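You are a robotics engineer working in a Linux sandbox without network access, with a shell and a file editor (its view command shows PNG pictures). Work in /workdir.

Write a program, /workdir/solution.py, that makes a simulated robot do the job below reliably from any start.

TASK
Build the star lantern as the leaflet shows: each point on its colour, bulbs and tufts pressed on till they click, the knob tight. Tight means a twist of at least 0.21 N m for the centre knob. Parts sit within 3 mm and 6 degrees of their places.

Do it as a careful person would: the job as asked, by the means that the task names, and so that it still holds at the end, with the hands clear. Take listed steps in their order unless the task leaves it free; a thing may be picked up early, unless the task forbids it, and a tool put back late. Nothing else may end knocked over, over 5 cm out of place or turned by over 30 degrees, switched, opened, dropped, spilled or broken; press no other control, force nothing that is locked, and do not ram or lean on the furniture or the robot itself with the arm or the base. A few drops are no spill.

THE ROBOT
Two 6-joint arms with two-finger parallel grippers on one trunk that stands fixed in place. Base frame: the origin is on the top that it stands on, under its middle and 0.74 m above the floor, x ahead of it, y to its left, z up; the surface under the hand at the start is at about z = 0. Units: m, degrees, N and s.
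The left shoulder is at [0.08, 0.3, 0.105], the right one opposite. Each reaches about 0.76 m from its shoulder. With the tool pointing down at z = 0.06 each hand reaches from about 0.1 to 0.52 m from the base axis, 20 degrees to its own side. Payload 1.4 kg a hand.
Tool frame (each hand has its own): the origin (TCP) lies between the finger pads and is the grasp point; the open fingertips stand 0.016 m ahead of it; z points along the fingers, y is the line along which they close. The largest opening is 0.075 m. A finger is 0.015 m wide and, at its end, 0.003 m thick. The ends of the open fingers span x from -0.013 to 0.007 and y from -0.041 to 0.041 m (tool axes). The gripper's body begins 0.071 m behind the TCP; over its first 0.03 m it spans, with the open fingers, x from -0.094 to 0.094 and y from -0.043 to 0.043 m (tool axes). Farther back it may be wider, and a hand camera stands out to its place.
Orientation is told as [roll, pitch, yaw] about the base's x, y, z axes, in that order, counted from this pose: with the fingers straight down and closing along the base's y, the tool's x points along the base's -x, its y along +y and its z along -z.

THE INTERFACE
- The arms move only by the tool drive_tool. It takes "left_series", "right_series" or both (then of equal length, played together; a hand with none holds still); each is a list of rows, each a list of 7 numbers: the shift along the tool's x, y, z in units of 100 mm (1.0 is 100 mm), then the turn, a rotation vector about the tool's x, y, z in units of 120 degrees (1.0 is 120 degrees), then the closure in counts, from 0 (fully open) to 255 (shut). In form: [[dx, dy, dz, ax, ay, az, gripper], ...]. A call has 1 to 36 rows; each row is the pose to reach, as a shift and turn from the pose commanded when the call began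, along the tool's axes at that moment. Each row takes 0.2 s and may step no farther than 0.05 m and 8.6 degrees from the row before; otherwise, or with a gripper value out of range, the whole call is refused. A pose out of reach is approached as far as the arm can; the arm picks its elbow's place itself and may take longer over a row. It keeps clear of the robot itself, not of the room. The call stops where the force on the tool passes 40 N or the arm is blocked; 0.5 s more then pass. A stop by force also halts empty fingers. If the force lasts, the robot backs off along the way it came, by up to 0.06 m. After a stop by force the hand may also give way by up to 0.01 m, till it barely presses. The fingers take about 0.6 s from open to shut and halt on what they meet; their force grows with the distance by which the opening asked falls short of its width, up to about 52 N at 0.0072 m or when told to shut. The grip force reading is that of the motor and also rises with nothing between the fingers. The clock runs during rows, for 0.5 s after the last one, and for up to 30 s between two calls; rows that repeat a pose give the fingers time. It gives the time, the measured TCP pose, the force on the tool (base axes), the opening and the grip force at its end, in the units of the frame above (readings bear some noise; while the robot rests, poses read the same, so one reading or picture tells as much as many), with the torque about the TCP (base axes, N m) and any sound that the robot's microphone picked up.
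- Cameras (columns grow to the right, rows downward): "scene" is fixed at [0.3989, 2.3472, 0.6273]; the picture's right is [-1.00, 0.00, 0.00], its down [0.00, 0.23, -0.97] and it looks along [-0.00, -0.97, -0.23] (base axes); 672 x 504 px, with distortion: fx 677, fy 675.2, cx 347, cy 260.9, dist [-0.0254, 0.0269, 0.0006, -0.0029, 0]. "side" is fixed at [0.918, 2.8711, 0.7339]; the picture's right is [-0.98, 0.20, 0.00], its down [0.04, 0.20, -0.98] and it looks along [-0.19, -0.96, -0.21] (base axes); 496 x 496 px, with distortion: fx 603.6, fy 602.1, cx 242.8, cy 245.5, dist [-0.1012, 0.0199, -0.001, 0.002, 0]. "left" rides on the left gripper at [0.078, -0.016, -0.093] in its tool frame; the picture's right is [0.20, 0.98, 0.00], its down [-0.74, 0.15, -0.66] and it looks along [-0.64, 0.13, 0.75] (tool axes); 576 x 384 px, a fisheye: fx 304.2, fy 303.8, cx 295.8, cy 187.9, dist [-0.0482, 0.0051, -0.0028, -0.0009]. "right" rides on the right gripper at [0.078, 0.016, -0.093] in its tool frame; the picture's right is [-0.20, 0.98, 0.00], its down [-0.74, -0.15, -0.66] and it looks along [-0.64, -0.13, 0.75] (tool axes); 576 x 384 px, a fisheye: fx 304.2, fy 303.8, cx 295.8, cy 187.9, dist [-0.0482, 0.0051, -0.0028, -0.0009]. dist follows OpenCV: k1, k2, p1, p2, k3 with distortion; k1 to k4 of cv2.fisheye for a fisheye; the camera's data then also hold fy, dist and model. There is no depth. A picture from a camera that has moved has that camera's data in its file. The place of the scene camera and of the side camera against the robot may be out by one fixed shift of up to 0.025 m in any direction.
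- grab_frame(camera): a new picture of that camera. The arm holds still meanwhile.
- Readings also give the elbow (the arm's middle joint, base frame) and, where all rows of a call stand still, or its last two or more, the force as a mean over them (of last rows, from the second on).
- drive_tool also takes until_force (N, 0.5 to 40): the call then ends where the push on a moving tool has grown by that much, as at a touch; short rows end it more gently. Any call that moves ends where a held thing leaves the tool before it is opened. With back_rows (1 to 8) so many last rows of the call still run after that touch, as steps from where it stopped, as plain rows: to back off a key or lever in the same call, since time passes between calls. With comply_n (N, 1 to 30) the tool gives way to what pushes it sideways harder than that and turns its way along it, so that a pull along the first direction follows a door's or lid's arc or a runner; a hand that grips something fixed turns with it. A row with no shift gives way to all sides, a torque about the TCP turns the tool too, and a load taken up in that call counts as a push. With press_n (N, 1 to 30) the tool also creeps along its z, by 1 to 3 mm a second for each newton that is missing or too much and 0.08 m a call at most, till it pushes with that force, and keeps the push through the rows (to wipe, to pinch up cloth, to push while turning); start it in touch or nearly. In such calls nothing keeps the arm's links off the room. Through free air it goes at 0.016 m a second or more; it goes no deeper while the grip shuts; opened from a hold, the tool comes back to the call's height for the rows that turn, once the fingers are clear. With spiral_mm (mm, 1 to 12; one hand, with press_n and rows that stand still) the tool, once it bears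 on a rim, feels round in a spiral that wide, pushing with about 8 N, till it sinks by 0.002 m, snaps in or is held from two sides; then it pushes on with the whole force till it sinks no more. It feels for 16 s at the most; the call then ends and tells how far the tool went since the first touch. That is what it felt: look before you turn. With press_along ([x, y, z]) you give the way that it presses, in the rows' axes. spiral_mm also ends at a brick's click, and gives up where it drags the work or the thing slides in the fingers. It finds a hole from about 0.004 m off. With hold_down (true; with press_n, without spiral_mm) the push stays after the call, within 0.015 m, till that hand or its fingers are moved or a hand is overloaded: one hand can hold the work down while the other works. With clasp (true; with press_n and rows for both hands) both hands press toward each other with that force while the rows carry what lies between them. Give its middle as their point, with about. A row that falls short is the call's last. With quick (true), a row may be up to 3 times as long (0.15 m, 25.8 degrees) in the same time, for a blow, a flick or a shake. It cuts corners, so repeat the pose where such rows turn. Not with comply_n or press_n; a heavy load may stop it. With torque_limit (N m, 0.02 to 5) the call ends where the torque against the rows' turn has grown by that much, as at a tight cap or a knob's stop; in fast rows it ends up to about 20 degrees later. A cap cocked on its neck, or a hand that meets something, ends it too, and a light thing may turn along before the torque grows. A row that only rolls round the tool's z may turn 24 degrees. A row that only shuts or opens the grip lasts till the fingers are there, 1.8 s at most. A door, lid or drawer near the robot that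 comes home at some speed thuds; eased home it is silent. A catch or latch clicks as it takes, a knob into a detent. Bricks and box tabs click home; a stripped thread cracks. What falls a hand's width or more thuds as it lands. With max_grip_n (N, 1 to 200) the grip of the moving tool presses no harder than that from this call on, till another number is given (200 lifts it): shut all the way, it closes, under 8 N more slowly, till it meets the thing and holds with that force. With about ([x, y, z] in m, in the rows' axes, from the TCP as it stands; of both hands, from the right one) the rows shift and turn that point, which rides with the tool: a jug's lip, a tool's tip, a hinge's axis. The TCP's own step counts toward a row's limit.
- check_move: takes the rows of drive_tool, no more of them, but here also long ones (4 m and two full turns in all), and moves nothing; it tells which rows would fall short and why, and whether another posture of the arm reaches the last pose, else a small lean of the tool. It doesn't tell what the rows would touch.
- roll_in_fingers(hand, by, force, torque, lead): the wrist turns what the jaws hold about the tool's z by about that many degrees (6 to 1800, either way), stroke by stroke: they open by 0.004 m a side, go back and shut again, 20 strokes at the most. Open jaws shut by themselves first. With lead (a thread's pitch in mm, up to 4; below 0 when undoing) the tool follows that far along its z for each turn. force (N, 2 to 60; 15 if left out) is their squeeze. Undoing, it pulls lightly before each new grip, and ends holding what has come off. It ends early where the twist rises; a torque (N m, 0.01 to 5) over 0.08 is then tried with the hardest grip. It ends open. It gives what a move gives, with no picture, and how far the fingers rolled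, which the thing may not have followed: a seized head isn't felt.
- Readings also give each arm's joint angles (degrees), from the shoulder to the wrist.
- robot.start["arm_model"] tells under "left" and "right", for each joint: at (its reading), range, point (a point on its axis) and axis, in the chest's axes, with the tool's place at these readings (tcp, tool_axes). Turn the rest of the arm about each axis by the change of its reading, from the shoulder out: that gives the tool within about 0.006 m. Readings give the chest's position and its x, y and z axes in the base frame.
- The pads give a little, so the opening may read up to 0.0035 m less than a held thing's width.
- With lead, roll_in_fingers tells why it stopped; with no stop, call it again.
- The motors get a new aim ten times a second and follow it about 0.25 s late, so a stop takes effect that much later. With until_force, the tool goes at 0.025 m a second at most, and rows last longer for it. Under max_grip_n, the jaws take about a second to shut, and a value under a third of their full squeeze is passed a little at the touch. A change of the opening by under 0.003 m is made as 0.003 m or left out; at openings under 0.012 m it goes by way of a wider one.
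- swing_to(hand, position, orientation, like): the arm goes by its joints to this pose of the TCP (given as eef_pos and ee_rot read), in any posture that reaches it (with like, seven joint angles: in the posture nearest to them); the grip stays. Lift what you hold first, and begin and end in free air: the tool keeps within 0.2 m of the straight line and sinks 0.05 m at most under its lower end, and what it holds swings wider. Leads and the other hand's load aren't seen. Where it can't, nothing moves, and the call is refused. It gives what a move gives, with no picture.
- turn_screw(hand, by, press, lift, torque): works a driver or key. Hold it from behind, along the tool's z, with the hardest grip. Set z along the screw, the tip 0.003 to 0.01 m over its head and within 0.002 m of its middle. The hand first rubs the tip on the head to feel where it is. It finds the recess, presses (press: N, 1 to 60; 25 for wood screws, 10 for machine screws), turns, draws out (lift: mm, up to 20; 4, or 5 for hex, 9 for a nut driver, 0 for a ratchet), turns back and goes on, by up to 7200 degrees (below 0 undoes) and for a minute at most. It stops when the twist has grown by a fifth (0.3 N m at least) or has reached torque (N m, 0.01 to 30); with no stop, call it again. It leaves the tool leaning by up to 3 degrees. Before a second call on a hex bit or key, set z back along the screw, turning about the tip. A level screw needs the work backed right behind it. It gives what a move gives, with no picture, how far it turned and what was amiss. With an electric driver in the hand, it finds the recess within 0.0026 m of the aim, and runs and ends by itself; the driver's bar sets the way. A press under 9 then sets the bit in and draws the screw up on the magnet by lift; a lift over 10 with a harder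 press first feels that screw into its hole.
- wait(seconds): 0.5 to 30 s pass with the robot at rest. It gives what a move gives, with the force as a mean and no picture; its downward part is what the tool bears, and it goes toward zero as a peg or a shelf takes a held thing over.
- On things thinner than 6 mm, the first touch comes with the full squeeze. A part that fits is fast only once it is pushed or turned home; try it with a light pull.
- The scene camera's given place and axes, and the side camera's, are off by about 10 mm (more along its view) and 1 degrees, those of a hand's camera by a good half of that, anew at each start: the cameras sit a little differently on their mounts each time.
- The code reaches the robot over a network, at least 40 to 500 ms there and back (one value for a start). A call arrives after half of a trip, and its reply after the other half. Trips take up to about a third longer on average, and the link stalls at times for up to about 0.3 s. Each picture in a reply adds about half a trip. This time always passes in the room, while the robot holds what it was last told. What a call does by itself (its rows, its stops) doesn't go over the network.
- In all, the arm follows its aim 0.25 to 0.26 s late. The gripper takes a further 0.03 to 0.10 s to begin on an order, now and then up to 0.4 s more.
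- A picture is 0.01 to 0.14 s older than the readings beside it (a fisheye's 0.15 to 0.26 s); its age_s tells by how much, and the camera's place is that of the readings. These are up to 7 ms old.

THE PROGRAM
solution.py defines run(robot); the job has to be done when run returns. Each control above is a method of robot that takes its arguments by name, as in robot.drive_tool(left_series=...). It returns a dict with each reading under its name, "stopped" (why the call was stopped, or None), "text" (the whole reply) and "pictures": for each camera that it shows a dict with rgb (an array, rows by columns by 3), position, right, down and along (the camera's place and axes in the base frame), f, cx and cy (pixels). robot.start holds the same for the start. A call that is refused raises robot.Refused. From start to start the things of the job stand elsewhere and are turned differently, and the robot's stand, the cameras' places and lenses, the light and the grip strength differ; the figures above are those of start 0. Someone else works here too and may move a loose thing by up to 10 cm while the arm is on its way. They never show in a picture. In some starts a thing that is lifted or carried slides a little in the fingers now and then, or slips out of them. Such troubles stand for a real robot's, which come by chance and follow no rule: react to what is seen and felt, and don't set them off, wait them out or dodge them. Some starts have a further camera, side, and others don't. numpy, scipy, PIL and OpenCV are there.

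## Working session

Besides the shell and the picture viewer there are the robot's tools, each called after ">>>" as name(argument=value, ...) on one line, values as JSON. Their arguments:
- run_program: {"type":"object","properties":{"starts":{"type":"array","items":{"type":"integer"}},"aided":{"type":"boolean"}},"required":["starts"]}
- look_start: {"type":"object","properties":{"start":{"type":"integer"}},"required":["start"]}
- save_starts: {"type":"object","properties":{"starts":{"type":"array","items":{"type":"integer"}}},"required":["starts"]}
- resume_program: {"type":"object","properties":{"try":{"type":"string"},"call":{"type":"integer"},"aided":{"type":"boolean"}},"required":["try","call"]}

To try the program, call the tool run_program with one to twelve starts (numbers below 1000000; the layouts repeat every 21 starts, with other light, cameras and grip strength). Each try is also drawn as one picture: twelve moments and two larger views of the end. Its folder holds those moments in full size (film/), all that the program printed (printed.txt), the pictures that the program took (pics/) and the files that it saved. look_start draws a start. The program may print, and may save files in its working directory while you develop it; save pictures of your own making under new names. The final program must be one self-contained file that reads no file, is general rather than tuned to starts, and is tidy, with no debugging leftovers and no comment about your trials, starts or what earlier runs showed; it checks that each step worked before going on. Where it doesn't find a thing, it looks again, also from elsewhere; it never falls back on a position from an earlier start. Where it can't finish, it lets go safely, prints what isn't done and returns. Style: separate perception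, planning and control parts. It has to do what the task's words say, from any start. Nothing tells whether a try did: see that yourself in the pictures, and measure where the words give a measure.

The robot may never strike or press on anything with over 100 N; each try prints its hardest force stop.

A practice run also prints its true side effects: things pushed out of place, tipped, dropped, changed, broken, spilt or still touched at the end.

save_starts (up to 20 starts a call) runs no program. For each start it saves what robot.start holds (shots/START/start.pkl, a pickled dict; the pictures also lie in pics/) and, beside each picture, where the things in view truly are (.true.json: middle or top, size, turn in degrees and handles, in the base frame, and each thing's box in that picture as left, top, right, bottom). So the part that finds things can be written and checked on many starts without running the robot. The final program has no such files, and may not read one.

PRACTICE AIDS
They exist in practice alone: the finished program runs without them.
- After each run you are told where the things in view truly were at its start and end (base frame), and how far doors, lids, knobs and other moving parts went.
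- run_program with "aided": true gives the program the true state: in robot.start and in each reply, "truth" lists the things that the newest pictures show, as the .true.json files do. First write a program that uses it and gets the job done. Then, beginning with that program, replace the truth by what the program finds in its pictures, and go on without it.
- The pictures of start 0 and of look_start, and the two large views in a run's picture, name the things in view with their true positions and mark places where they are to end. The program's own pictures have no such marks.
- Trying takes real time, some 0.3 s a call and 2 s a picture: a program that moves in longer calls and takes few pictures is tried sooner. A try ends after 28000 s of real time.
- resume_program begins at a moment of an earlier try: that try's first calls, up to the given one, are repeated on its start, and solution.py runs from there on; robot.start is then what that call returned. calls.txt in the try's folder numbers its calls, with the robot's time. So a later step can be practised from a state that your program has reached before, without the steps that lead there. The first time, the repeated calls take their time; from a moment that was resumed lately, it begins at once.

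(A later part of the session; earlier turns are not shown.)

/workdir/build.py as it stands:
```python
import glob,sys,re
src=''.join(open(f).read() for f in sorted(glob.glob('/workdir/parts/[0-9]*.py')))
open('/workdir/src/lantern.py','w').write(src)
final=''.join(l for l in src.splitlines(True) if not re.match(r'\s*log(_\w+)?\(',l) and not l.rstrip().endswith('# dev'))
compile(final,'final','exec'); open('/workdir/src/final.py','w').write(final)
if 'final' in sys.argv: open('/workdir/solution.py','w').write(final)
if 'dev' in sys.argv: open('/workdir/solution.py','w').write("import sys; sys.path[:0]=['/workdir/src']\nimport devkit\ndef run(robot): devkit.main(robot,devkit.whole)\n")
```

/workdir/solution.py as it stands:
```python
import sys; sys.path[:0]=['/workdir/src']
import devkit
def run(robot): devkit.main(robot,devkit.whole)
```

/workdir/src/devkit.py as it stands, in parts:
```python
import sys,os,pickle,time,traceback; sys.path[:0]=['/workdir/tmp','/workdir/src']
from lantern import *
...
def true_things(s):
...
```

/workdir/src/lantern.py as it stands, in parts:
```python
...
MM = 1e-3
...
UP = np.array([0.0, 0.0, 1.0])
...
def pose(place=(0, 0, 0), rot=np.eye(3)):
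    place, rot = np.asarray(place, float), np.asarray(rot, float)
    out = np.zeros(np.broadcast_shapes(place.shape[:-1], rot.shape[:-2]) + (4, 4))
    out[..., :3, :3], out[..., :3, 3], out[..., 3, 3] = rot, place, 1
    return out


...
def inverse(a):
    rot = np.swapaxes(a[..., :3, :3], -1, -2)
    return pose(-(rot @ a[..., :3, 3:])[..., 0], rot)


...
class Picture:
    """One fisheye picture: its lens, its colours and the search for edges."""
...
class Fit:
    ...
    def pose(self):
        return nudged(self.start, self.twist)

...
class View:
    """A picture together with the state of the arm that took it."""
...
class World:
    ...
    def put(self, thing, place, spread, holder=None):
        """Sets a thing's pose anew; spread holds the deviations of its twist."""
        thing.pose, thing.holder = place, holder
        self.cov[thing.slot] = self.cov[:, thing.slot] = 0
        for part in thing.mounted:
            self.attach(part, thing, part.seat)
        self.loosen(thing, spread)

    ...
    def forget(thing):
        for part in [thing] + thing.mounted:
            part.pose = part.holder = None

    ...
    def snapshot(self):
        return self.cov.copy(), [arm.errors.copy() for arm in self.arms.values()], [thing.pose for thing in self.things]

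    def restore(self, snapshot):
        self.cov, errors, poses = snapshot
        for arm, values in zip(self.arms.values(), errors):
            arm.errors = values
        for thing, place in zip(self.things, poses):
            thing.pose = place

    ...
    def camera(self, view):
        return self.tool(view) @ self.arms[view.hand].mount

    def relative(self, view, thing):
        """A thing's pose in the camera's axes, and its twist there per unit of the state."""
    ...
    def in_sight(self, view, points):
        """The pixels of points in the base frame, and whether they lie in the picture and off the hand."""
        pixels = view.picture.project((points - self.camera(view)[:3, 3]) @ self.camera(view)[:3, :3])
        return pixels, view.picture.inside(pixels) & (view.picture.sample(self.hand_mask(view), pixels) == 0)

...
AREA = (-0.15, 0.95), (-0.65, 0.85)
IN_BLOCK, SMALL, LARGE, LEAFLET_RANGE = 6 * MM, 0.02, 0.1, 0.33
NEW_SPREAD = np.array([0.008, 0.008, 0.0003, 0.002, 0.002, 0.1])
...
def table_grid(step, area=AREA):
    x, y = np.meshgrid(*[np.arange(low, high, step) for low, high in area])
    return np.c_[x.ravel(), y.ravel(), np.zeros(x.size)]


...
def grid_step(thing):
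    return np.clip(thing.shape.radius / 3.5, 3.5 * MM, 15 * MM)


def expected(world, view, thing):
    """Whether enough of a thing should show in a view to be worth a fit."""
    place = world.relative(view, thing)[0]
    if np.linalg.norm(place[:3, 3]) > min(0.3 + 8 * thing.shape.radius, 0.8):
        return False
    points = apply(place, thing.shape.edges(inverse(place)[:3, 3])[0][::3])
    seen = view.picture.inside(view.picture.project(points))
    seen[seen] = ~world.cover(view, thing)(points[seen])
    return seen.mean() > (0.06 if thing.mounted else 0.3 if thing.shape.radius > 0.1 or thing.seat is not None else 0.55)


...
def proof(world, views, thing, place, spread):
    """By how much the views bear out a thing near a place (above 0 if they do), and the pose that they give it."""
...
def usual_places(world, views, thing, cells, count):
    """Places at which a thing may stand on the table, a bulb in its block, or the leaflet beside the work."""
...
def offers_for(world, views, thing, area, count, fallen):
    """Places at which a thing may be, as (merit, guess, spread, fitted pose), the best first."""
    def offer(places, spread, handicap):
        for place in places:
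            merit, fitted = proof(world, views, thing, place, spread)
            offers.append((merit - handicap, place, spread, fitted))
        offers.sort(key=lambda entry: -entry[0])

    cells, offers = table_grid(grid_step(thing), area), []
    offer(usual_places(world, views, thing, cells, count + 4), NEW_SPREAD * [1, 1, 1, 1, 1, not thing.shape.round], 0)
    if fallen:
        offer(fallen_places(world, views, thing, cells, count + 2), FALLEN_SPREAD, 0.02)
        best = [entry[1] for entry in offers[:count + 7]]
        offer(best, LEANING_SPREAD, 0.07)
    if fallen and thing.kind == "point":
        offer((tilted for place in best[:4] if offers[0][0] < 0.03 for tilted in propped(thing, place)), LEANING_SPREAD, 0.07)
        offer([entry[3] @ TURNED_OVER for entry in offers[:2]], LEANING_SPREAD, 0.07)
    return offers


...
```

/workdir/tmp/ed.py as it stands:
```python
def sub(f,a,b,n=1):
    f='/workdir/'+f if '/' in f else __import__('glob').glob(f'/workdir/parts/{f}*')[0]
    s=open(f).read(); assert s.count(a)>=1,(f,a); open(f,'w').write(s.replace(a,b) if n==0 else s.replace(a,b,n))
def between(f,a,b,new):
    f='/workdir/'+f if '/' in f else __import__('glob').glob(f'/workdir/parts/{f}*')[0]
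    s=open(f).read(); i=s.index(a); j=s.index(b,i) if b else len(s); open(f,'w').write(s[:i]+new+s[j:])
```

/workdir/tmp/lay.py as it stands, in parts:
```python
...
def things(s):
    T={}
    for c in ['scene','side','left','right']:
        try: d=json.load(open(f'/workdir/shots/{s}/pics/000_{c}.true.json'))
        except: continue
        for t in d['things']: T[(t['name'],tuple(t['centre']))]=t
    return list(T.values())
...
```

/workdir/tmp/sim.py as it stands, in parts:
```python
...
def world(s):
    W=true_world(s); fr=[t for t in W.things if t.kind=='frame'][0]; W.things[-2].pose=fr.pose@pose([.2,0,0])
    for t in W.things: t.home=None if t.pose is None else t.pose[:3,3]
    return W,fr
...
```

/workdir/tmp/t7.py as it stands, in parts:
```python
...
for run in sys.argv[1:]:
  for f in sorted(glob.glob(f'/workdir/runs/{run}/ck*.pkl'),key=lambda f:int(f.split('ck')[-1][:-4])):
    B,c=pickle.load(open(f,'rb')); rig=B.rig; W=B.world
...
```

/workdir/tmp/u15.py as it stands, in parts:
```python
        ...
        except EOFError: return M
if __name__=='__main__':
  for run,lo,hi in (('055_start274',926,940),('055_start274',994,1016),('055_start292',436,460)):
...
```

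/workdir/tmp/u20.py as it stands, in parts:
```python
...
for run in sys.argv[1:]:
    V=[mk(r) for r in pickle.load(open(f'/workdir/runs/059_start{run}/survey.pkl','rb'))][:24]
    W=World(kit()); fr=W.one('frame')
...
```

```bash
cd /workdir/tmp && cat > u21.py <<'E'
import sys; sys.path[:0]=['/workdir/src','/workdir/tmp']
import devkit,pickle,glob,copy; from lantern import *
import lantern
devkit.QUIET[0]=1
def mk(r): return View(r[0],Picture(r[1]),r[2],r[3],r[4])
def load(run):
    d=f'/workdir/runs/059_start{run}'
    V=[mk(r) for r in pickle.load(open(d+'/survey.pkl','rb'))]
    B,_=pickle.load(open(glob.glob(d+'/ck*.pkl')[0],'rb')); return B.world,V
if __name__=='__main__':
    W,V=load(sys.argv[1]); bulbs=[t for t in W.things if t.kind=='bulb']
    print([None if t.pose is None else t.pose[:3,3].round(3) for t in bulbs])
    T=[t for t in devkit.true_things(int(sys.argv[1]))]; A=W.things[0].pose@inverse([t for t in T if t.kind=='frame'][0].true)
    TB=[(A@t.true)[:3,3] for t in T if t.kind=='bulb']; print(np.array(TB).round(3))
    b=bulbs[-1]
    for p in TB:
        b0=b.pose; W.put(b,pose(p*[1,1,0]+UP*IN_BLOCK),NEW_SPREAD*[1,1,1,1,1,0]); 
        print(p.round(3),''.join('x' if expected(W,v,b) else '.' for v in V),' '.join(f'{np.linalg.norm(W.relative(v,b)[0][:3,3]):.2f}' for v in V if W.in_sight(v,p[None])[1][0])); b.pose=b0
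    cells=table_grid(grid_step(b))
    for pl in usual_places(W,V[-24:],b,cells,12): print(pl[:3,3].round(3),round(proof(W,V[-24:],b,pl,NEW_SPREAD*[1,1,1,1,1,0])[0],2))
E
python u21.py 256
```

```text
[array([0.18, 0.21, 0.01]), array([0.14, 0.18, 0.01]), array([0.08, 0.13, 0.01]), None, None]
[[0.18 0.21 0.01]
 [0.14 0.18 0.01]
 [0.11 0.16 0.01]
 [0.08 0.13 0.01]]
[0.18 0.21 0.01] ...x......x..............x.........xx....x. 0.23 0.43 0.39 0.27 0.37 0.23 0.53 0.29 0.32 0.34
[0.14 0.18 0.01] ...x......x..............................x. 0.23 0.40 0.28 0.44 0.56 0.32 0.35
[0.11 0.16 0.01] .............................x...........x. 0.43 0.46 0.47 0.35
[0.08 0.13 0.01] .............................x......x....x. 0.49 0.47 0.32 0.34 0.36
[0.92 0.64 0.01] -1.0
[0.93 0.63 0.01] -1.0
[0.94 0.61 0.01] -1.0
[0.94 0.62 0.01] -1.0
[0.9  0.66 0.01] -1.0
[0.92 0.63 0.01] -1.0
[0.87 0.69 0.01] -1.0
[0.95 0.6  0.01] -1.0
[0.88 0.67 0.01] -1.0
[0.86 0.7  0.01] -1.0
[0.91 0.65 0.01] -1.0
[0.79 0.77 0.01] -1.0
```

```bash
cd /workdir/tmp && cat > u22.py <<'E'
from u21 import *
import time
for run in sys.argv[1:]:
    W,V=load(run); out=[]; t0=time.process_time()
    for n in (23,28):
        s=copy.deepcopy(W.snapshot())
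        for kind in ('knob','tuft','bulb'):
            T=[t for t in W.things if t.kind==kind]; old=[t.pose[:3,3] for t in T if t.pose is not None]
            for t in T: W.forget(t)
            devkit._find(W,V[:n][-24:],T)
            e=[min(np.linalg.norm(t.pose[:3,3]-o) for o in old) for t in T if t.pose is not None]
            out.append(f"{kind[0]}{len(e)}"+'!'*sum(x>.008 for x in e))
        W.restore(s); out.append('|')
    print(run,*out,f'{time.process_time()-t0:.0f}s',flush=True)
E
A="256 313 316 317 318 319"; B="320 325 329 331 334 337"
(python u22.py $A > a1.txt & python u22.py $B > a2.txt; wait); cat a1.txt a2.txt > before.txt
python - <<'E'
from ed import *
sub('45','''def expected(world, view, thing):''','''def view_range(thing):
    return min(0.3 + 8 * thing.shape.radius, 0.8)


def search_cells(world, views, thing, area):
    """The cells of an area on which to try a thing; for a small one only those that a view shows from near enough."""
    def shown(view):
        near = np.linalg.norm(cells - world.camera(view)[:3, 3], axis=1) < view_range(thing) + 0.01
        return near & world.in_sight(view, cells + UP * 0.015)[1]

    cells = table_grid(grid_step(thing), area)
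    return cells[np.any([shown(view) for view in views], axis=0)] if thing.shape.radius < SMALL else cells


def expected(world, view, thing):''')
sub('45',"> min(0.3 + 8 * thing.shape.radius, 0.8):","> view_range(thing):")
sub('45',"cells, offers = table_grid(grid_step(thing), area), []","cells, offers = search_cells(world, views, thing, area), []")
E
cd .. && python build.py dev && cd tmp && (python u22.py $A > a1.txt & python u22.py $B > a2.txt; wait); cat a1.txt a2.txt | paste before.txt -
```

```text
256 k1 t5 b2 | k1 t5 b2 | 22s	256 k1 t5 b2 | k1 t5 b2 | 23s
313 k1 t5 b4 | k1 t5 b5 | 23s	313 k1 t5 b4 | k1 t5 b5 | 22s
316 k1 t5 b5 | k1 t5 b5 | 23s	316 k1 t5 b5 | k1 t5 b5 | 22s
317 k0 t5 b4 | k0 t5 b5 | 26s	317 k0 t5 b4 | k0 t5 b3 | 25s
318 k1 t5 b4 | k1 t5 b2 | 22s	318 k1 t5 b5 | k1 t5 b5 | 20s
319 k1 t5 b5 | k1 t5 b5 | 21s	319 k1 t5 b5 | k1 t5 b5 | 23s
320 k1 t5 b4 | k1 t5 b4 | 20s	320 k1 t5 b4 | k1 t5 b4 | 23s
325 k1 t5 b5 | k1 t5 b5 | 22s	325 k1 t5 b5 | k1 t5 b5 | 26s
329 k0 t5 b5 | k1 t5 b5 | 24s	329 k0 t5 b5 | k1 t5 b5 | 26s
331 k1 t5 b5 | k1 t5 b5 | 25s	331 k1 t5 b5 | k1 t5 b5 | 27s
334 k1 t4 b5 | k1 t4 b5 | 27s	334 k1 t4 b5 | k1 t4 b5 | 24s
337 k1 t5 b5 | k1 t5 b5 | 20s	337 k1 t5 b5 | k1 t5 b5 | 19s
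```

```bash
cd /workdir/tmp && cat > u23.py <<'E'
from u21 import *
for arg in sys.argv[1:]:
    run,n,kind=arg.split(':'); W,V=load(run); V=V[:int(n)][-24:]
    T=[t for t in W.things if t.kind==kind]; old=[t.pose[:3,3] for t in T if t.pose is not None]
    print(run,[ (o[:2]*1000).round() for o in old])
    for t in T: W.forget(t)
    b=T[0]; cells=search_cells(W,V,b,AREA)
    print('  ',[(*(pl[:2,3]*1000).round().astype(int).tolist(),round(float(proof(W,V,b,pl,NEW_SPREAD*[1,1,1,1,1,0])[0]),2)) for pl in usual_places(W,V,b,cells,20)])
    for p in old:
        W.put(b,pose(p),NEW_SPREAD*[1,1,1,1,1,0]); print('    ',p[:2].round(3),sum(expected(W,v,b) for v in V),round(proof(W,V,b,pose(p),NEW_SPREAD*[1,1,1,1,1,0])[0],2),end=''); W.forget(b)
    print()
E
python u23.py 317:28:bulb 320:28:bulb 256:99:bulb 334:28:tuft
```

```text
317 [array([207., 129.]), array([51., 68.]), array([128., 100.]), array([88., 84.]), array([167., 114.])]
   [(206, 130, 0.23), (166, 115, 0.1), (126, 100, 0.08), (516, -55, -0.73), (493, -82, -0.84), (478, -99, -0.76), (484, -89, -0.79), (49, 69, 0.16), (521, -46, -0.75), (641, 70, -1.0), (505, -66, -0.75), (87, 84, 0.12), (690, 120, -0.67), (533, -32, -0.68), (662, 92, -0.14), (672, 103, -0.69), (650, 80, -0.67), (496, -71, -0.8), (544, -22, -0.75), (597, 27, -1.0)]
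     [0.21 0.13] 4 0.23     [0.05 0.07] 2 0.17     [0.13 0.1 ] 2 0.08     [0.09 0.08] 2 0.13     [0.17 0.11] 3 0.13
320 [array([155.,  88.]), array([102., -71.]), array([115., -31.]), array([128.,   8.]), array([142.,  48.])]
   [(154, 88, 0.25), (101, -72, 0.22), (549, 179, -0.71), (141, 48, 0.17), (113, -32, 0.19), (536, 331, -0.89), (535, 344, -0.77), (534, 360, -0.78), (128, 8, 0.19), (537, 318, -0.81), (533, 374, -0.72), (548, 188, -0.71), (546, 207, -0.8), (532, 389, -0.59), (544, 232, -0.77), (538, 299, -1.0), (529, 341, -0.76), (543, 178, -0.71), (8, -35, -0.82), (528, 328, -0.86)]
     [0.15 0.09] 4 0.25     [ 0.1  -0.07] 3 0.2     [ 0.12 -0.03] 4 0.19     [0.13 0.01] 2 0.19     [0.14 0.05] 3 0.19
256 [array([176., 209.]), array([142., 183.]), array([ 77., 131.])]
   [(176, 209, 0.22), (74, 131, 0.2), (108, 158, 0.13), (41, 105, 0.18), (628, 56, -0.85), (638, 66, -0.79), (698, 119, -0.71), (709, 129, -0.72), (604, 36, -0.72), (395, 693, -0.94), (615, 46, -0.84), (719, 139, -0.79), (647, 73, -0.67), (674, 98, -0.69), (512, -204, -1.0), (526, -219, -0.85), (467, -153, -1.0), (505, -195, -0.8), (405, 703, -0.88), (689, 113, -0.7)]
     [0.18 0.21] 4 0.22     [0.14 0.18] 1 0.12     [0.08 0.13] 3 0.2
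334 [array([287., -20.]), array([397., 120.]), array([ 68., -29.]), array([177.,  42.]), array([100.,  42.])]
   [(398, 120, 0.16), (288, -20, 0.15), (70, -30, 0.06), (175, 40, 0.05), (102, 44, -1.0), (182, 41, 0.07), (396, 114, 0.15), (282, -19, 0.15), (291, -26, 0.13), (110, 44, 0.04), (174, 34, 0.07), (70, -22, 0.06), (94, 42, 0.16), (292, -10, 0.13), (179, 50, 0.06), (390, 120, 0.17), (121, 57, 0.05), (62, -30, 0.06), (298, -19, 0.15), (166, 38, 0.07)]
     [ 0.29 -0.02] 7 0.15     [0.4  0.12] 7 0.16     [ 0.07 -0.03] 1 0.06     [0.18 0.04] 2 0.1     [0.1  0.04] 0 -1.0
```

```bash
cd /workdir/tmp && python - <<'E'
from ed import *
sub('45',"offer(usual_places(world, views, thing, cells, count + 4), NEW_SPREAD * [1, 1, 1, 1, 1, not thing.shape.round], 0)",
"""extra = 13 if thing.kind == "bulb" else 4
    offer(usual_places(world, views, thing, cells, count + extra), NEW_SPREAD * [1, 1, 1, 1, 1, not thing.shape.round], 0)""")
E
cd .. && python build.py dev && cd tmp && A="256 313 316 317 318 319"; B="320 325 329 331 334 337"; (python u22.py $A > a1.txt & python u22.py $B > a2.txt; wait); cat a1.txt a2.txt | paste before.txt -; python u23.py 256:23:bulb 313:23:bulb 317:23:bulb | cut -c1-420; cat ../solution.py
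```

```text
256 k1 t5 b2 | k1 t5 b2 | 22s	256 k1 t5 b2 | k1 t5 b2 | 23s
313 k1 t5 b4 | k1 t5 b5 | 23s	313 k1 t5 b4 | k1 t5 b5 | 21s
316 k1 t5 b5 | k1 t5 b5 | 23s	316 k1 t5 b5 | k1 t5 b5 | 27s
317 k0 t5 b4 | k0 t5 b5 | 26s	317 k0 t5 b4 | k0 t5 b5 | 27s
318 k1 t5 b4 | k1 t5 b2 | 22s	318 k1 t5 b5 | k1 t5 b5 | 22s
319 k1 t5 b5 | k1 t5 b5 | 21s	319 k1 t5 b5 | k1 t5 b5 | 25s
320 k1 t5 b4 | k1 t5 b4 | 20s	320 k1 t5 b4 | k1 t5 b5 | 23s
325 k1 t5 b5 | k1 t5 b5 | 22s	325 k1 t5 b5 | k1 t5 b5 | 25s
329 k0 t5 b5 | k1 t5 b5 | 24s	329 k0 t5 b5 | k1 t5 b5 | 30s
331 k1 t5 b5 | k1 t5 b5 | 25s	331 k1 t5 b5 | k1 t5 b5 | 24s
334 k1 t4 b5 | k1 t4 b5 | 27s	334 k1 t4 b5 | k1 t4 b5 | 25s
337 k1 t5 b5 | k1 t5 b5 | 20s	337 k1 t5 b5 | k1 t5 b5 | 22s
256 [array([176., 209.]), array([142., 183.]), array([ 77., 131.])]
   [(176, 209, 0.17), (142, 183, 0.21), (696, 116, -0.67), (688, 110, -0.69), (15, 37, -0.14), (624, 51, -1.0), (24, 36, -0.06), (551, -16, -0.74), (560, -7, -0.76), (706, 126, -0.73), (648, 74, -0.69), (603, 32, -0.73), (571, 4, -0.79), (582, 14, -0.79), (614, 43, -0.79), (678, 102, -0.1), (631, 59, -1.0), (-9, 35, -0.08), (492, -181, -0.85), (640, 66, -0.67)]
     [0.18 0.21] 2 0.22     [0.14 0.18] 2 0.22     [0.08 0.13] 0 -1.0
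313 [array([219., 126.]), array([180., 110.]), array([258., 141.]), array([298., 157.]), array([141.,  94.])]
   [(258, 142, 0.16), (298, 157, 0.16), (180, 110, 0.1), (219, 127, 0.16), (152, 325, -0.74), (680, -270, -0.68), (654, -275, -0.08), (140, 325, -0.75), (590, -249, -1.0), (671, -272, -0.68), (85, -7, -0.75), (582, -257, -1.0), (312, 358, -0.94), (294, 358, -0.94), (16, -412, -1.0), (281, 358, -0.94), (84, -19, -0.74), (599, -247, -1.0), (136, 83, 0.02), (504, -272, -0.67)]
     [0.22 0.13] 1 0.16     [0.18 0.11] 1 0.1     [0.26 0.14] 1 0.16     [0.3  0.16] 1 0.16     [0.14 0.09] 0 -1.0
317 [array([207., 129.]), array([51., 68.]), array([128., 100.]), array([88., 84.]), array([167., 114.])]
   [(206, 130, 0.2), (127, 99, 0.09), (167, 115, 0.08), (51, 68, 0.16), (87, 84, 0.08), (656, 88, -0.67), (516, -52, -0.76), (692, 125, -0.14), (525, -39, -0.69), (639, 72, -0.86), (494, -77, -0.79), (502, -66, -0.79), (684, 117, -0.65), (594, 36, -1.0), (-15, -390, -0.9), (485, -87, -0.79), (533, -28, -0.69), (478, -99, -0.75), (471, -104, -0.74), (664, 101, -0.74)]
     [0.21 0.13] 3 0.2     [0.05 0.07] 1 0.16     [0.13 0.1 ] 2 0.1     [0.09 0.08] 1 0.08     [0.17 0.11] 2 0.08
import sys; sys.path[:0]=['/workdir/src']
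import devkit
def run(robot): devkit.main(robot,devkit.whole)
```

```bash
cd /workdir/tmp && python - <<'E'
from ed import *
sub('45','''    cells = table_grid(grid_step(thing), area)
    return cells[np.any''','''    cells = table_grid(grid_step(thing), area)
    cells = cells[np.linalg.norm(cells, axis=1) > MAST_FOOT]
    return cells[np.any''')
sub('45',"IN_BLOCK, SMALL, LARGE, LEAFLET_RANGE = 6 * MM, 0.02, 0.1, 0.33","IN_BLOCK, SMALL, LARGE, LEAFLET_RANGE, MAST_FOOT = 6 * MM, 0.02, 0.1, 0.33, 0.05")
E
cd .. && python build.py dev && cd tmp && python u22.py 316
```

```text
316 k1 t5 b5 | k1 t5 b5 | 20s
```

>>> run_program(starts=[352,355,358,366,373,376,341,346,321,322,323,326])

```text
start 352: the program ran to its end; ended at 2786 s after 1323 calls; force stops 0; side effects: none; picture: runs/060_start352/film.png
truly, at the start (base frame, m): star frame middle [0.482, -0.041, 0.039], turned 179.0 degrees; red star point middle [0.789, -0.043, 0.032], turned 5.0 degrees; yellow star point middle [0.265, -0.116, 0.032], turned -98.0 degrees; green star point middle [0.761, -0.168, 0.032], turned -3.0 degrees; blue star point middle [0.757, 0.083, 0.032], turned -2.0 degrees; white star point middle [0.146, -0.122, 0.032], turned -91.0 degrees; centre rosette middle [0.038, -0.117, 0.009], turned 169.0 degrees; lantern bulb middle [0.357, 0.162, 0.022], turned 163.0 degrees; lantern bulb middle [0.317, 0.175, 0.022], turned 163.0 degrees; lantern bulb middle [0.277, 0.187, 0.022], turned 163.0 degrees; lantern bulb middle [0.236, 0.2, 0.022], turned 163.0 degrees; lantern bulb middle [0.196, 0.212, 0.022], turned 163.0 degrees; tinsel tuft middle [0.286, 0.031, 0.014], turned 165.0 degrees; tinsel tuft middle [0.23, 0.052, 0.014], turned -167.0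 degrees; tinsel tuft middle [0.222, 0.005, 0.014], turned 171.0 degrees; tinsel tuft middle [0.172, 0.094, 0.014], turned -155.0 degrees
truly, at the end (base frame, m): star frame middle [0.409, -0.041, 0.039], turned 165.0 degrees; red star point middle [0.389, -0.116, 0.038], turned -105.0 degrees; yellow star point middle [0.327, -0.039, 0.038], turned -177.0 degrees; green star point middle [0.381, 0.045, 0.038], turned 111.0 degrees; blue star point middle [0.477, 0.018, 0.038], turned 39.0 degrees; white star point middle [0.481, -0.081, 0.038], turned -33.0 degrees; centre rosette middle [0.411, -0.034, 0.062], turned -86.0 degrees; tinsel tuft middle [0.459, -0.16, 0.025], turned 141.0 degrees; tinsel tuft middle [0.545, -0.027, 0.025], turned -179.0 degrees; tinsel tuft middle [0.445, 0.096, 0.025], turned -144.0 degrees; tinsel tuft middle [0.297, 0.039, 0.025], turned -141.0 degrees; tinsel tuft middle [0.306, -0.12, 0.025], turned 77.0 degrees; centre knob middle [0.411, -0.035, 0.081], turned 141.0 degrees; bulb block middle [0.274, 0.192, 0.008], turned 165.0 degrees; lantern leaflet middle [0.533, -0.336, 0.133], turned 179.0 degrees

start 355: the program ran to its end; ended at 2577 s after 1229 calls; force stops 2, the hardest at 40 N; side effects: none; picture: runs/060_start355/film.png
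truly, at the start (base frame, m): star frame middle [0.501, -0.072, 0.039], turned -178.0 degrees; red star point middle [0.8, -0.033, 0.032], turned 5.0 degrees; yellow star point middle [0.273, -0.143, 0.032], turned -101.0 degrees; green star point middle [0.752, -0.177, 0.032], turned 12.0 degrees; blue star point middle [0.729, 0.172, 0.032], turned 2.0 degrees; white star point middle [0.153, -0.136, 0.032], turned -98.0 degrees; centre rosette middle [-0.001, -0.12, 0.009], turned -160.0 degrees; lantern bulb middle [0.252, 0.166, 0.022], turned -158.0 degrees; lantern bulb middle [0.213, 0.15, 0.022], turned -158.0 degrees; lantern bulb middle [0.175, 0.134, 0.022], turned -158.0 degrees; lantern bulb middle [0.136, 0.118, 0.022], turned -158.0 degrees; lantern bulb middle [0.097, 0.102, 0.022], turned -158.0 degrees; tinsel tuft middle [0.422, 0.123, 0.014], turned -155.0 degrees; tinsel tuft middle [0.312, -0.017, 0.014], turned 154.0 degrees; tinsel tuft middle [0.197, 0.045, 0.014], turned 163.0 degrees; tinsel tuft middle [0.125, 0.047, 0.014], turned -167.0 degrees
truly, at the end (base frame, m): star frame middle [0.469, 0.163, 0.039], turned 176.0 degrees; red star point middle [0.463, 0.085, 0.038], turned -94.0 degrees; yellow star point middle [0.387, 0.15, 0.038], turned -166.0 degrees; green star point middle [0.426, 0.24, 0.038], turned 122.0 degrees; blue star point middle [0.524, 0.234, 0.038], turned 50.0 degrees; white star point middle [0.548, 0.137, 0.038], turned -22.0 degrees; centre rosette middle [0.469, 0.169, 0.062], turned 169.0 degrees; lantern bulb middle [0.531, 0.144, 0.03], turned 150.0 degrees; lantern bulb middle [0.512, 0.219, 0.03], turned 146.0 degrees; lantern bulb middle [0.435, 0.225, 0.03], turned 157.0 degrees; lantern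 bulb middle [0.465, 0.103, 0.03], turned 122.0 degrees; lantern bulb middle [0.406, 0.154, 0.03], turned 127.0 degrees; tinsel tuft middle [0.48, 0.304, 0.025], turned -159.0 degrees; tinsel tuft middle [0.601, 0.201, 0.025], turned 167.0 degrees; tinsel tuft middle [0.54, 0.054, 0.025], turned -151.0 degrees; tinsel tuft middle [0.382, 0.066, 0.025], turned 108.0 degrees

start 358: the program ran to its end; ended at 1934 s after 1038 calls; force stops 0; side effects: none; picture: runs/060_start358/film.png
truly, at the start (base frame, m): star frame middle [0.51, -0.065, 0.039], turned -179.0 degrees; red star point middle [0.786, -0.045, 0.032], turned 0.0 degrees; yellow star point middle [0.284, -0.149, 0.032], turned -86.0 degrees; green star point middle [0.765, -0.179, 0.032], turned 1.0 degrees; blue star point middle [0.741, 0.077, 0.032], turned 0.0 degrees; white star point middle [0.179, -0.225, 0.032], turned -96.0 degrees; centre rosette middle [0.066, -0.129, 0.009], turned 170.0 degrees; lantern bulb middle [0.313, 0.097, 0.022], turned 158.0 degrees; lantern bulb middle [0.274, 0.113, 0.022], turned 158.0 degrees; lantern bulb middle [0.236, 0.129, 0.022], turned 158.0 degrees; lantern bulb middle [0.197, 0.145, 0.022], turned 158.0 degrees; lantern bulb middle [0.158, 0.161, 0.022], turned 158.0 degrees; tinsel tuft middle [0.298, 0.024, 0.014], turned -151.0 degrees; tinsel tuft middle [0.234, 0.016, 0.014], turned -176.0 degrees; tinsel tuft middle [0.153, 0.041, 0.014], turned 168.0 degrees; tinsel tuft middle [0.154, -0.052, 0.014], turned 166.0 degrees
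truly, at the end (base frame, m): star frame middle [0.45, -0.083, 0.039], turned -180.0 degrees; red star point middle [0.45, -0.162, 0.038], turned -90.0 degrees; yellow star point middle [0.369, -0.103, 0.038], turned -162.0 degrees; green star point middle [0.401, -0.007, 0.038], turned 126.0 degrees; blue star point middle [0.501, -0.007, 0.038], turned 53.0 degrees; white star point middle [0.531, -0.102, 0.038], turned -18.0 degrees; centre rosette middle [0.45, -0.076, 0.062], turned 156.0 degrees; tinsel tuft middle [0.529, -0.185, 0.025], turned 170.0 degrees; tinsel tuft middle [0.578, -0.035, 0.025], turned -158.0 degrees; tinsel tuft middle [0.322, -0.035, 0.025], turned 135.0 degrees; tinsel tuft middle [0.371, -0.186, 0.025], turned 99.0 degrees; tinsel tuft middle [0.45, 0.059, 0.025], turned -77.0 degrees; centre knob middle [0.45, -0.076, 0.081], turned -72.0 degrees; bulb block middle [0.235, 0.13, 0.008], turned 158.0 degrees; lantern leaflet middle [0.529, -0.352, 0.133], turned -179.0 degrees

start 366: the program ran to its end; ended at 2274 s after 1098 calls; force stops 0; side effects: none; picture: runs/060_start366/film.png
truly, at the start (base frame, m): star frame middle [0.536, -0.028, 0.039], turned 177.0 degrees; red star point middle [0.791, 0.003, 0.032], turned 4.0 degrees; yellow star point middle [0.321, -0.068, 0.032], turned -93.0 degrees; green star point middle [0.789, -0.109, 0.032], turned 4.0 degrees; blue star point middle [0.781, 0.17, 0.032], turned -15.0 degrees; white star point middle [0.203, -0.065, 0.032], turned -81.0 degrees; centre rosette middle [0.078, -0.133, 0.009], turned 175.0 degrees; lantern bulb middle [0.328, 0.162, 0.022], turned 166.0 degrees; lantern bulb middle [0.287, 0.173, 0.022], turned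 166.0 degrees; lantern bulb middle [0.246, 0.183, 0.022], turned 166.0 degrees; lantern bulb middle [0.165, 0.204, 0.022], turned 166.0 degrees; tinsel tuft middle [0.336, 0.053, 0.014], turned 164.0 degrees; tinsel tuft middle [0.285, 0.086, 0.014], turned 161.0 degrees; tinsel tuft middle [0.233, 0.048, 0.014], turned -172.0 degrees; tinsel tuft middle [0.121, -0.022, 0.014], turned -179.0 degrees; tinsel tuft middle [0.153, 0.059, 0.014], turned -156.0 degrees
truly, at the end (base frame, m): star frame middle [0.399, -0.034, 0.039], turned 150.0 degrees; red star point middle [0.361, -0.102, 0.038], turned -119.0 degrees; yellow star point middle [0.321, -0.011, 0.038], turned 168.0 degrees; green star point middle [0.394, 0.056, 0.038], turned 96.0 degrees; blue star point middle [0.481, 0.006, 0.038], turned 24.0 degrees; white star point middle [0.46, -0.091, 0.038], turned -48.0 degrees; centre rosette middle [0.403, -0.028, 0.062], turned -80.0 degrees; tinsel tuft middle [0.28, -0.084, 0.025], turned -173.0 degrees; tinsel tuft middle [0.47, 0.089, 0.025], turned -153.0 degrees; tinsel tuft middle [0.417, -0.163, 0.025], turned -135.0 degrees; tinsel tuft middle [0.535, -0.056, 0.025], turned 123.0 degrees; tinsel tuft middle [0.312, 0.072, 0.025], turned -83.0 degrees; centre knob middle [0.403, -0.028, 0.081], turned -123.0 degrees; bulb block middle [0.246, 0.182, 0.008], turned 166.0 degrees; lantern leaflet middle [0.55, -0.314, 0.133], turned -180.0 degrees

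start 373: the program ran to its end; ended at 1745 s after 1000 calls; force stops 0; side effects: none; picture: runs/060_start373/film.png
truly, at the start (base frame, m): star frame middle [0.482, -0.041, 0.039], turned 179.0 degrees; red star point middle [0.789, -0.043, 0.032], turned 5.0 degrees; yellow star point middle [0.265, -0.116, 0.032], turned -98.0 degrees; green star point middle [0.761, -0.168, 0.032], turned -3.0 degrees; blue star point middle [0.757, 0.083, 0.032], turned -2.0 degrees; white star point middle [0.146, -0.122, 0.032], turned -91.0 degrees; centre rosette middle [0.038, -0.117, 0.009], turned 169.0 degrees; lantern bulb middle [0.357, 0.162, 0.022], turned 163.0 degrees; lantern bulb middle [0.317, 0.175, 0.022], turned 163.0 degrees; lantern bulb middle [0.277, 0.187, 0.022], turned 163.0 degrees; lantern bulb middle [0.236, 0.2, 0.022], turned 163.0 degrees; lantern bulb middle [0.196, 0.212, 0.022], turned 163.0 degrees; tinsel tuft middle [0.286, 0.031, 0.014], turned 165.0 degrees; tinsel tuft middle [0.23, 0.052, 0.014], turned -167.0 degrees; tinsel tuft middle [0.222, 0.005, 0.014], turned 171.0 degrees; tinsel tuft middle [0.172, 0.094, 0.014], turned -155.0 degrees
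truly, at the end (base frame, m): star frame middle [0.479, -0.04, 0.039], turned 179.0 degrees; red star point middle [0.477, -0.119, 0.038], turned -91.0 degrees; yellow star point middle [0.398, -0.057, 0.038], turned -163.0 degrees; green star point middle [0.431, 0.036, 0.038], turned 125.0 degrees; blue star point middle [0.53, 0.033, 0.038], turned 53.0 degrees; white star point middle [0.559, -0.062, 0.038], turned -20.0 degrees; centre rosette middle [0.479, -0.034, 0.062], turned 31.0 degrees; lantern bulb middle [0.519, 0.019, 0.03], turned 155.0 degrees; lantern bulb middle [0.477, -0.1, 0.03], turned 130.0 degrees; tinsel tuft middle [0.608, 0.005, 0.025], turned 166.0 degrees; tinsel tuft middle [0.555, -0.145, 0.025], turned 151.0 degrees; tinsel tuft middle [0.482, 0.101, 0.025], turned -160.0 degrees; tinsel tuft middle [0.352, 0.011, 0.025], turned 169.0 degrees; tinsel tuft middle [0.397, -0.141, 0.025], turned 90.0 degrees; centre knob middle [0.479, -0.034, 0.081], turned -18.0 degrees; bulb block middle [0.276, 0.186, 0.008], turned 162.0 degrees

start 376: the program ran to its end; ended at 2186 s after 1095 calls; force stops 1, the hardest at 40 N; side effects: none; picture: runs/060_start376/film.png
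truly, at the start (base frame, m): star frame middle [0.501, -0.072, 0.039], turned -178.0 degrees; red star point middle [0.8, -0.033, 0.032], turned 5.0 degrees; yellow star point middle [0.273, -0.143, 0.032], turned -101.0 degrees; green star point middle [0.752, -0.177, 0.032], turned 12.0 degrees; blue star point middle [0.729, 0.172, 0.032], turned 2.0 degrees; white star point middle [0.153, -0.136, 0.032], turned -98.0 degrees; centre rosette middle [-0.001, -0.12, 0.009], turned -160.0 degrees; lantern bulb middle [0.252, 0.166, 0.022], turned -158.0 degrees; tinsel tuft middle [0.422, 0.123, 0.014], turned -155.0 degrees; tinsel tuft middle [0.312, -0.017, 0.014], turned 154.0 degrees; tinsel tuft middle [0.197, 0.045, 0.014], turned 163.0 degrees; tinsel tuft middle [0.125, 0.047, 0.014], turned -167.0 degrees; tinsel tuft middle [0.093, -0.024, 0.014], turned -168.0 degrees; lantern leaflet middle [0.51, -0.362, 0.133], turned 179.0 degrees; bulb block middle [0.175, 0.134, 0.008], turned -158.0 degrees
truly, at the end (base frame, m): star frame middle [0.472, 0.152, 0.039], turned 180.0 degrees; red star point middle [0.471, 0.073, 0.038], turned -90.0 degrees; yellow star point middle [0.391, 0.133, 0.038], turned -163.0 degrees; green star point middle [0.423, 0.228, 0.038], turned 126.0 degrees; blue star point middle [0.522, 0.227, 0.038], turned 54.0 degrees; white star point middle [0.551, 0.133, 0.038], turned -18.0 degrees; centre rosette middle [0.472, 0.159, 0.062], turned 65.0 degrees; tinsel tuft middle [0.473, 0.294, 0.025], turned -155.0 degrees; tinsel tuft middle [0.6, 0.2, 0.025], turned 170.0 degrees; tinsel tuft middle [0.55, 0.049, 0.025], turned -160.0 degrees; tinsel tuft middle [0.344, 0.202, 0.025], turned -111.0 degrees; tinsel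 tuft middle [0.391, 0.05, 0.025], turned 65.0 degrees; centre knob middle [0.472, 0.159, 0.081], turned -57.0 degrees; bulb block middle [0.175, 0.134, 0.008], turned -158.0 degrees; lantern leaflet middle [0.51, -0.362, 0.133], turned 179.0 degrees

start 341: the program ran to its end; ended at 1468 s after 806 calls; force stops 0; side effects: none; picture: runs/060_start341/film.png
truly, at the start (base frame, m): star frame middle [0.36, 0.282, 0.039], turned -91.0 degrees; red star point middle [0.341, 0.603, 0.032], turned 78.0 degrees; yellow star point middle [0.466, 0.063, 0.032], turned -3.0 degrees; green star point middle [0.456, 0.603, 0.032], turned 98.0 degrees; blue star point middle [0.195, 0.527, 0.032], turned 103.0 degrees; white star point middle [0.518, -0.057, 0.032], turned 2.0 degrees; centre rosette middle [0.397, -0.169, 0.009], turned -98.0 degrees; tinsel tuft middle [0.264, 0.081, 0.014], turned -95.0 degrees; tinsel tuft middle [0.358, 0.092, 0.014], turned -112.0 degrees; tinsel tuft middle [0.387, -0.046, 0.014], turned -99.0 degrees; tinsel tuft middle [0.269, 0.033, 0.014], turned -87.0 degrees; tinsel tuft middle [0.216, -0.012, 0.014], turned -124.0 degrees; centre knob middle [0.247, -0.073, 0.011], turned -76.0 degrees; lantern leaflet middle [0.645, 0.369, 0.133], turned -86.0 degrees; bulb block middle [0.129, 0.0, 0.008], turned -109.0 degrees
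truly, at the end (base frame, m): star frame middle [0.358, 0.282, 0.039], turned -92.0 degrees; red star point middle [0.437, 0.28, 0.038], turned -2.0 degrees; yellow star point middle [0.376, 0.201, 0.038], turned -74.0 degrees; green star point middle [0.283, 0.235, 0.038], turned -146.0 degrees; blue star point middle [0.286, 0.334, 0.038], turned 142.0 degrees; white star point middle [0.381, 0.362, 0.038], turned 70.0 degrees; centre rosette middle [0.351, 0.282, 0.062], turned -40.0 degrees; tinsel tuft middle [0.306, 0.155, 0.025], turned -84.0 degrees; tinsel tuft middle [0.463, 0.358, 0.025], turned -62.0 degrees; tinsel tuft middle [0.458, 0.199, 0.025], turned -62.0 degrees; tinsel tuft middle [0.217, 0.287, 0.025], turned 2.0 degrees; tinsel tuft middle [0.314, 0.412, 0.025], turned -17.0 degrees; centre knob middle [0.352, 0.282, 0.081], turned -148.0 degrees; bulb block middle [0.13, 0.001, 0.008], turned -109.0 degrees; lantern leaflet middle [0.645, 0.369, 0.133], turned -86.0 degrees

start 346: the program ran to its end; ended at 1526 s after 861 calls; force stops 0; side effects: none; picture: runs/060_start346/film.png
truly, at the start (base frame, m): star frame middle [0.292, 0.361, 0.039], turned -85.0 degrees; red star point middle [0.295, 0.608, 0.032], turned 95.0 degrees; yellow star point middle [0.389, 0.116, 0.032], turned -10.0 degrees; green star point middle [0.436, 0.617, 0.032], turned 87.0 degrees; blue star point middle [0.188, 0.663, 0.032], turned 97.0 degrees; white star point middle [0.424, -0.004, 0.032], turned -3.0 degrees; centre rosette middle [0.404, -0.122, 0.009], turned -119.0 degrees; lantern bulb middle [0.082, 0.134, 0.022], turned -75.0 degrees; lantern bulb middle [0.093, 0.094, 0.022], turned -75.0 degrees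; lantern bulb middle [0.104, 0.053, 0.022], turned -75.0 degrees; lantern bulb middle [0.114, 0.013, 0.022], turned -75.0 degrees; tinsel tuft middle [0.23, 0.142, 0.014], turned -64.0 degrees; tinsel tuft middle [0.289, 0.152, 0.014], turned -87.0 degrees; tinsel tuft middle [0.221, 0.083, 0.014], turned -97.0 degrees; tinsel tuft middle [0.238, 0.013, 0.014], turned -100.0 degrees; tinsel tuft middle [0.254, -0.089, 0.014], turned -63.0 degrees
truly, at the end (base frame, m): star frame middle [0.323, 0.417, 0.039], turned -85.0 degrees; red star point middle [0.402, 0.425, 0.038], turned 6.0 degrees; yellow star point middle [0.351, 0.339, 0.038], turned -67.0 degrees; green star point middle [0.254, 0.361, 0.038], turned -138.0 degrees; blue star point middle [0.244, 0.46, 0.038], turned 149.0 degrees; white star point middle [0.336, 0.5, 0.038], turned 77.0 degrees; centre rosette middle [0.316, 0.417, 0.062], turned -38.0 degrees; lantern bulb middle [0.267, 0.373, 0.03], turned 25.0 degrees; lantern bulb middle [0.382, 0.423, 0.03], turned 98.0 degrees; tinsel tuft middle [0.418, 0.506, 0.025], turned -37.0 degrees; tinsel tuft middle [0.182, 0.404, 0.025], turned 39.0 degrees; tinsel tuft middle [0.263, 0.541, 0.025], turned 13.0 degrees; tinsel tuft middle [0.287, 0.285, 0.025], turned -22.0 degrees; tinsel tuft middle [0.433, 0.348, 0.025], turned -4.0 degrees; centre knob middle [0.316, 0.417, 0.081], turned -109.0 degrees; lantern leaflet middle [0.603, 0.411, 0.133], turned -92.0 degrees

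start 321: the program ran to its end; ended at 1627 s after 890 calls; force stops 0; side effects: none; picture: runs/060_start321/film.png
truly, at the start (base frame, m): star frame middle [0.472, 0.172, 0.039], turned -131.0 degrees; red star point middle [0.666, 0.378, 0.032], turned 45.0 degrees; yellow star point middle [0.417, -0.093, 0.032], turned -50.0 degrees; green star point middle [0.75, 0.296, 0.032], turned 25.0 degrees; blue star point middle [0.43, 0.474, 0.032], turned 20.0 degrees; white star point middle [0.247, -0.11, 0.032], turned -45.0 degrees; centre rosette middle [0.194, -0.224, 0.009], turned -128.0 degrees; lantern bulb middle [0.232, 0.107, 0.022], turned -159.0 degrees; lantern bulb middle [0.193, 0.092, 0.022], turned -159.0 degrees; lantern bulb middle [0.153, 0.077, 0.022], turned -159.0 degrees; lantern bulb middle [0.114, 0.062, 0.022], turned -159.0 degrees; lantern bulb middle [0.075, 0.048, 0.022], turned -159.0 degrees; tinsel tuft middle [0.328, 0.013, 0.014], turned -121.0 degrees; tinsel tuft middle [0.302, -0.044, 0.014], turned -124.0 degrees; tinsel tuft middle [0.257, 0.019, 0.014], turned -120.0 degrees; tinsel tuft middle [0.197, -0.012, 0.014], turned -139.0 degrees
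truly, at the end (base frame, m): star frame middle [0.454, 0.177, 0.039], turned -131.0 degrees; red star point middle [0.513, 0.125, 0.038], turned -41.0 degrees; yellow star point middle [0.416, 0.104, 0.038], turned -113.0 degrees; green star point middle [0.366, 0.189, 0.038], turned 175.0 degrees; blue star point middle [0.43, 0.263, 0.038], turned 103.0 degrees; white star point middle [0.521, 0.224, 0.038], turned 31.0 degrees; centre rosette middle [0.449, 0.181, 0.062], turned -49.0 degrees; lantern bulb middle [0.499, 0.138, 0.03], turned -142.0 degrees; lantern bulb middle [0.423, 0.121, 0.03], turned -152.0 degrees; lantern bulb middle [0.434, 0.246, 0.03], turned -86.0 degrees; lantern bulb middle [0.383, 0.187, 0.03], turned -105.0 degrees; lantern bulb middle [0.506, 0.215, 0.03], turned -24.0 degrees; tinsel tuft middle [0.583, 0.169, 0.025], turned -111.0 degrees; tinsel tuft middle [0.479, 0.049, 0.025], turned -82.0 degrees; tinsel tuft middle [0.502, 0.305, 0.025], turned -54.0 degrees; tinsel tuft middle [0.348, 0.27, 0.025], turned -62.0 degrees

start 322: the program ran to its end; ended at 1613 s after 945 calls; force stops 0; side effects: none; picture: runs/060_start322/film.png
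truly, at the start (base frame, m): star frame middle [0.466, 0.185, 0.039], turned -132.0 degrees; red star point middle [0.636, 0.367, 0.032], turned 49.0 degrees; yellow star point middle [0.379, -0.041, 0.032], turned -50.0 degrees; green star point middle [0.734, 0.285, 0.032], turned 50.0 degrees; blue star point middle [0.578, 0.484, 0.032], turned 56.0 degrees; white star point middle [0.304, -0.154, 0.032], turned -42.0 degrees; centre rosette middle [0.185, -0.232, 0.009], turned -120.0 degrees; lantern bulb middle [0.182, 0.159, 0.022], turned -109.0 degrees; lantern bulb middle [0.168, 0.119, 0.022], turned -109.0 degrees; lantern bulb middle [0.154, 0.079, 0.022], turned -109.0 degrees; lantern bulb middle [0.141, 0.04, 0.022], turned -109.0 degrees; lantern bulb middle [0.127, 0.0, 0.022], turned -109.0 degrees; tinsel tuft middle [0.284, 0.055, 0.014], turned -141.0 degrees; tinsel tuft middle [0.24, -0.044, 0.014], turned -126.0 degrees; tinsel tuft middle [0.235, 0.024, 0.014], turned -127.0 degrees; tinsel tuft middle [0.195, -0.084, 0.014], turned -135.0 degrees
truly, at the end (base frame, m): star frame middle [0.466, 0.185, 0.039], turned -132.0 degrees; red star point middle [0.525, 0.132, 0.038], turned -41.0 degrees; yellow star point middle [0.428, 0.112, 0.038], turned -114.0 degrees; green star point middle [0.377, 0.198, 0.038], turned 174.0 degrees; blue star point middle [0.443, 0.271, 0.038], turned 103.0 degrees; white star point middle [0.534, 0.231, 0.038], turned 30.0 degrees; centre rosette middle [0.461, 0.189, 0.062], turned 31.0 degrees; lantern bulb middle [0.396, 0.195, 0.03], turned -116.0 degrees; lantern bulb middle [0.518, 0.222, 0.03], turned -109.0 degrees; lantern bulb middle [0.435, 0.129, 0.03], turned -57.0 degrees;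 lantern bulb middle [0.511, 0.145, 0.03], turned -45.0 degrees; lantern bulb middle [0.447, 0.253, 0.03], turned -22.0 degrees; tinsel tuft middle [0.345, 0.121, 0.025], turned -127.0 degrees; tinsel tuft middle [0.596, 0.176, 0.025], turned -118.0 degrees; tinsel tuft middle [0.516, 0.313, 0.025], turned -62.0 degrees; tinsel tuft middle [0.361, 0.279, 0.025], turned -57.0 degrees

start 323: the program ran to its end; ended at 1518 s after 899 calls; force stops 0; side effects: none; picture: runs/060_start323/film.png
truly, at the start (base frame, m): star frame middle [0.442, 0.188, 0.039], turned -129.0 degrees; red star point middle [0.619, 0.359, 0.032], turned 48.0 degrees; yellow star point middle [0.375, -0.062, 0.032], turned -48.0 degrees; green star point middle [0.735, 0.283, 0.032], turned 38.0 degrees; blue star point middle [0.561, 0.456, 0.032], turned 49.0 degrees; white star point middle [0.349, -0.181, 0.032], turned -50.0 degrees; centre rosette middle [0.171, -0.242, 0.009], turned -115.0 degrees; lantern bulb middle [0.214, 0.123, 0.022], turned -135.0 degrees; lantern bulb middle [0.184, 0.093, 0.022], turned -135.0 degrees; lantern bulb middle [0.155, 0.063, 0.022], turned -135.0 degrees; lantern bulb middle [0.125, 0.034, 0.022], turned -135.0 degrees; lantern bulb middle [0.095, 0.004, 0.022], turned -135.0 degrees; tinsel tuft middle [0.27, 0.077, 0.014], turned -106.0 degrees; tinsel tuft middle [0.283, -0.01, 0.014], turned -127.0 degrees; tinsel tuft middle [0.222, -0.035, 0.014], turned -114.0 degrees; tinsel tuft middle [0.269, -0.084, 0.014], turned -169.0 degrees
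truly, at the end (base frame, m): star frame middle [0.441, 0.189, 0.039], turned -129.0 degrees; red star point middle [0.502, 0.139, 0.038], turned -39.0 degrees; yellow star point middle [0.406, 0.114, 0.038], turned -111.0 degrees; green star point middle [0.352, 0.197, 0.038], turned 178.0 degrees; blue star point middle [0.414, 0.275, 0.038], turned 105.0 degrees; white star point middle [0.506, 0.239, 0.038], turned 33.0 degrees; centre rosette middle [0.436, 0.193, 0.062], turned 12.0 degrees; tinsel tuft middle [0.33, 0.278, 0.025], turned -40.0 degrees; tinsel tuft middle [0.471, 0.063, 0.025], turned -112.0 degrees; tinsel tuft middle [0.484, 0.319, 0.025], turned -45.0 degrees; tinsel tuft middle [0.57, 0.186, 0.025], turned -141.0 degrees; tinsel tuft middle [0.323, 0.119, 0.025], turned -62.0 degrees; centre knob middle [0.436, 0.193, 0.081], turned 91.0 degrees; bulb block middle [0.155, 0.064, 0.008], turned -135.0 degrees

start 326: the program ran to its end; ended at 2018 s after 994 calls; force stops 0; side effects: none; picture: runs/060_start326/film.png
truly, at the start (base frame, m): star frame middle [0.482, 0.143, 0.039], turned -137.0 degrees; red star point middle [0.658, 0.405, 0.032], turned 41.0 degrees; yellow star point middle [0.391, -0.08, 0.032], turned -46.0 degrees; green star point middle [0.741, 0.308, 0.032], turned 26.0 degrees; blue star point middle [0.39, 0.41, 0.032], turned 63.0 degrees; white star point middle [0.285, -0.145, 0.032], turned -42.0 degrees; centre rosette middle [0.178, -0.211, 0.009], turned -137.0 degrees; lantern bulb middle [0.139, 0.213, 0.022], turned -102.0 degrees; lantern bulb middle [0.13, 0.172, 0.022], turned -102.0 degrees; lantern bulb middle [0.122, 0.13, 0.022], turned -102.0 degrees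; lantern bulb middle [0.113, 0.089, 0.022], turned -102.0 degrees; lantern bulb middle [0.105, 0.048, 0.022], turned -102.0 degrees; tinsel tuft middle [0.312, 0.042, 0.014], turned -137.0 degrees; tinsel tuft middle [0.239, 0.014, 0.014], turned -151.0 degrees; tinsel tuft middle [0.295, -0.039, 0.014], turned -148.0 degrees; tinsel tuft middle [0.175, -0.04, 0.014], turned -165.0 degrees
truly, at the end (base frame, m): star frame middle [0.438, 0.189, 0.039], turned -141.0 degrees; red star point middle [0.487, 0.127, 0.038], turned -51.0 degrees; yellow star point middle [0.388, 0.124, 0.038], turned -124.0 degrees; green star point middle [0.353, 0.216, 0.038], turned 165.0 degrees; blue star point middle [0.431, 0.278, 0.038], turned 93.0 degrees; white star point middle [0.514, 0.224, 0.038], turned 21.0 degrees; centre rosette middle [0.434, 0.194, 0.062], turned -65.0 degrees; tinsel tuft middle [0.564, 0.158, 0.025], turned -120.0 degrees; tinsel tuft middle [0.508, 0.306, 0.025], turned -94.0 degrees; tinsel tuft middle [0.44, 0.059, 0.025], turned -131.0 degrees; tinsel tuft middle [0.308, 0.146, 0.025], turned -128.0 degrees; tinsel tuft middle [0.35, 0.299, 0.025], turned -45.0 degrees; centre knob middle [0.434, 0.194, 0.081], turned -167.0 degrees; bulb block middle [0.122, 0.131, 0.008], turned -101.0 degrees
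```

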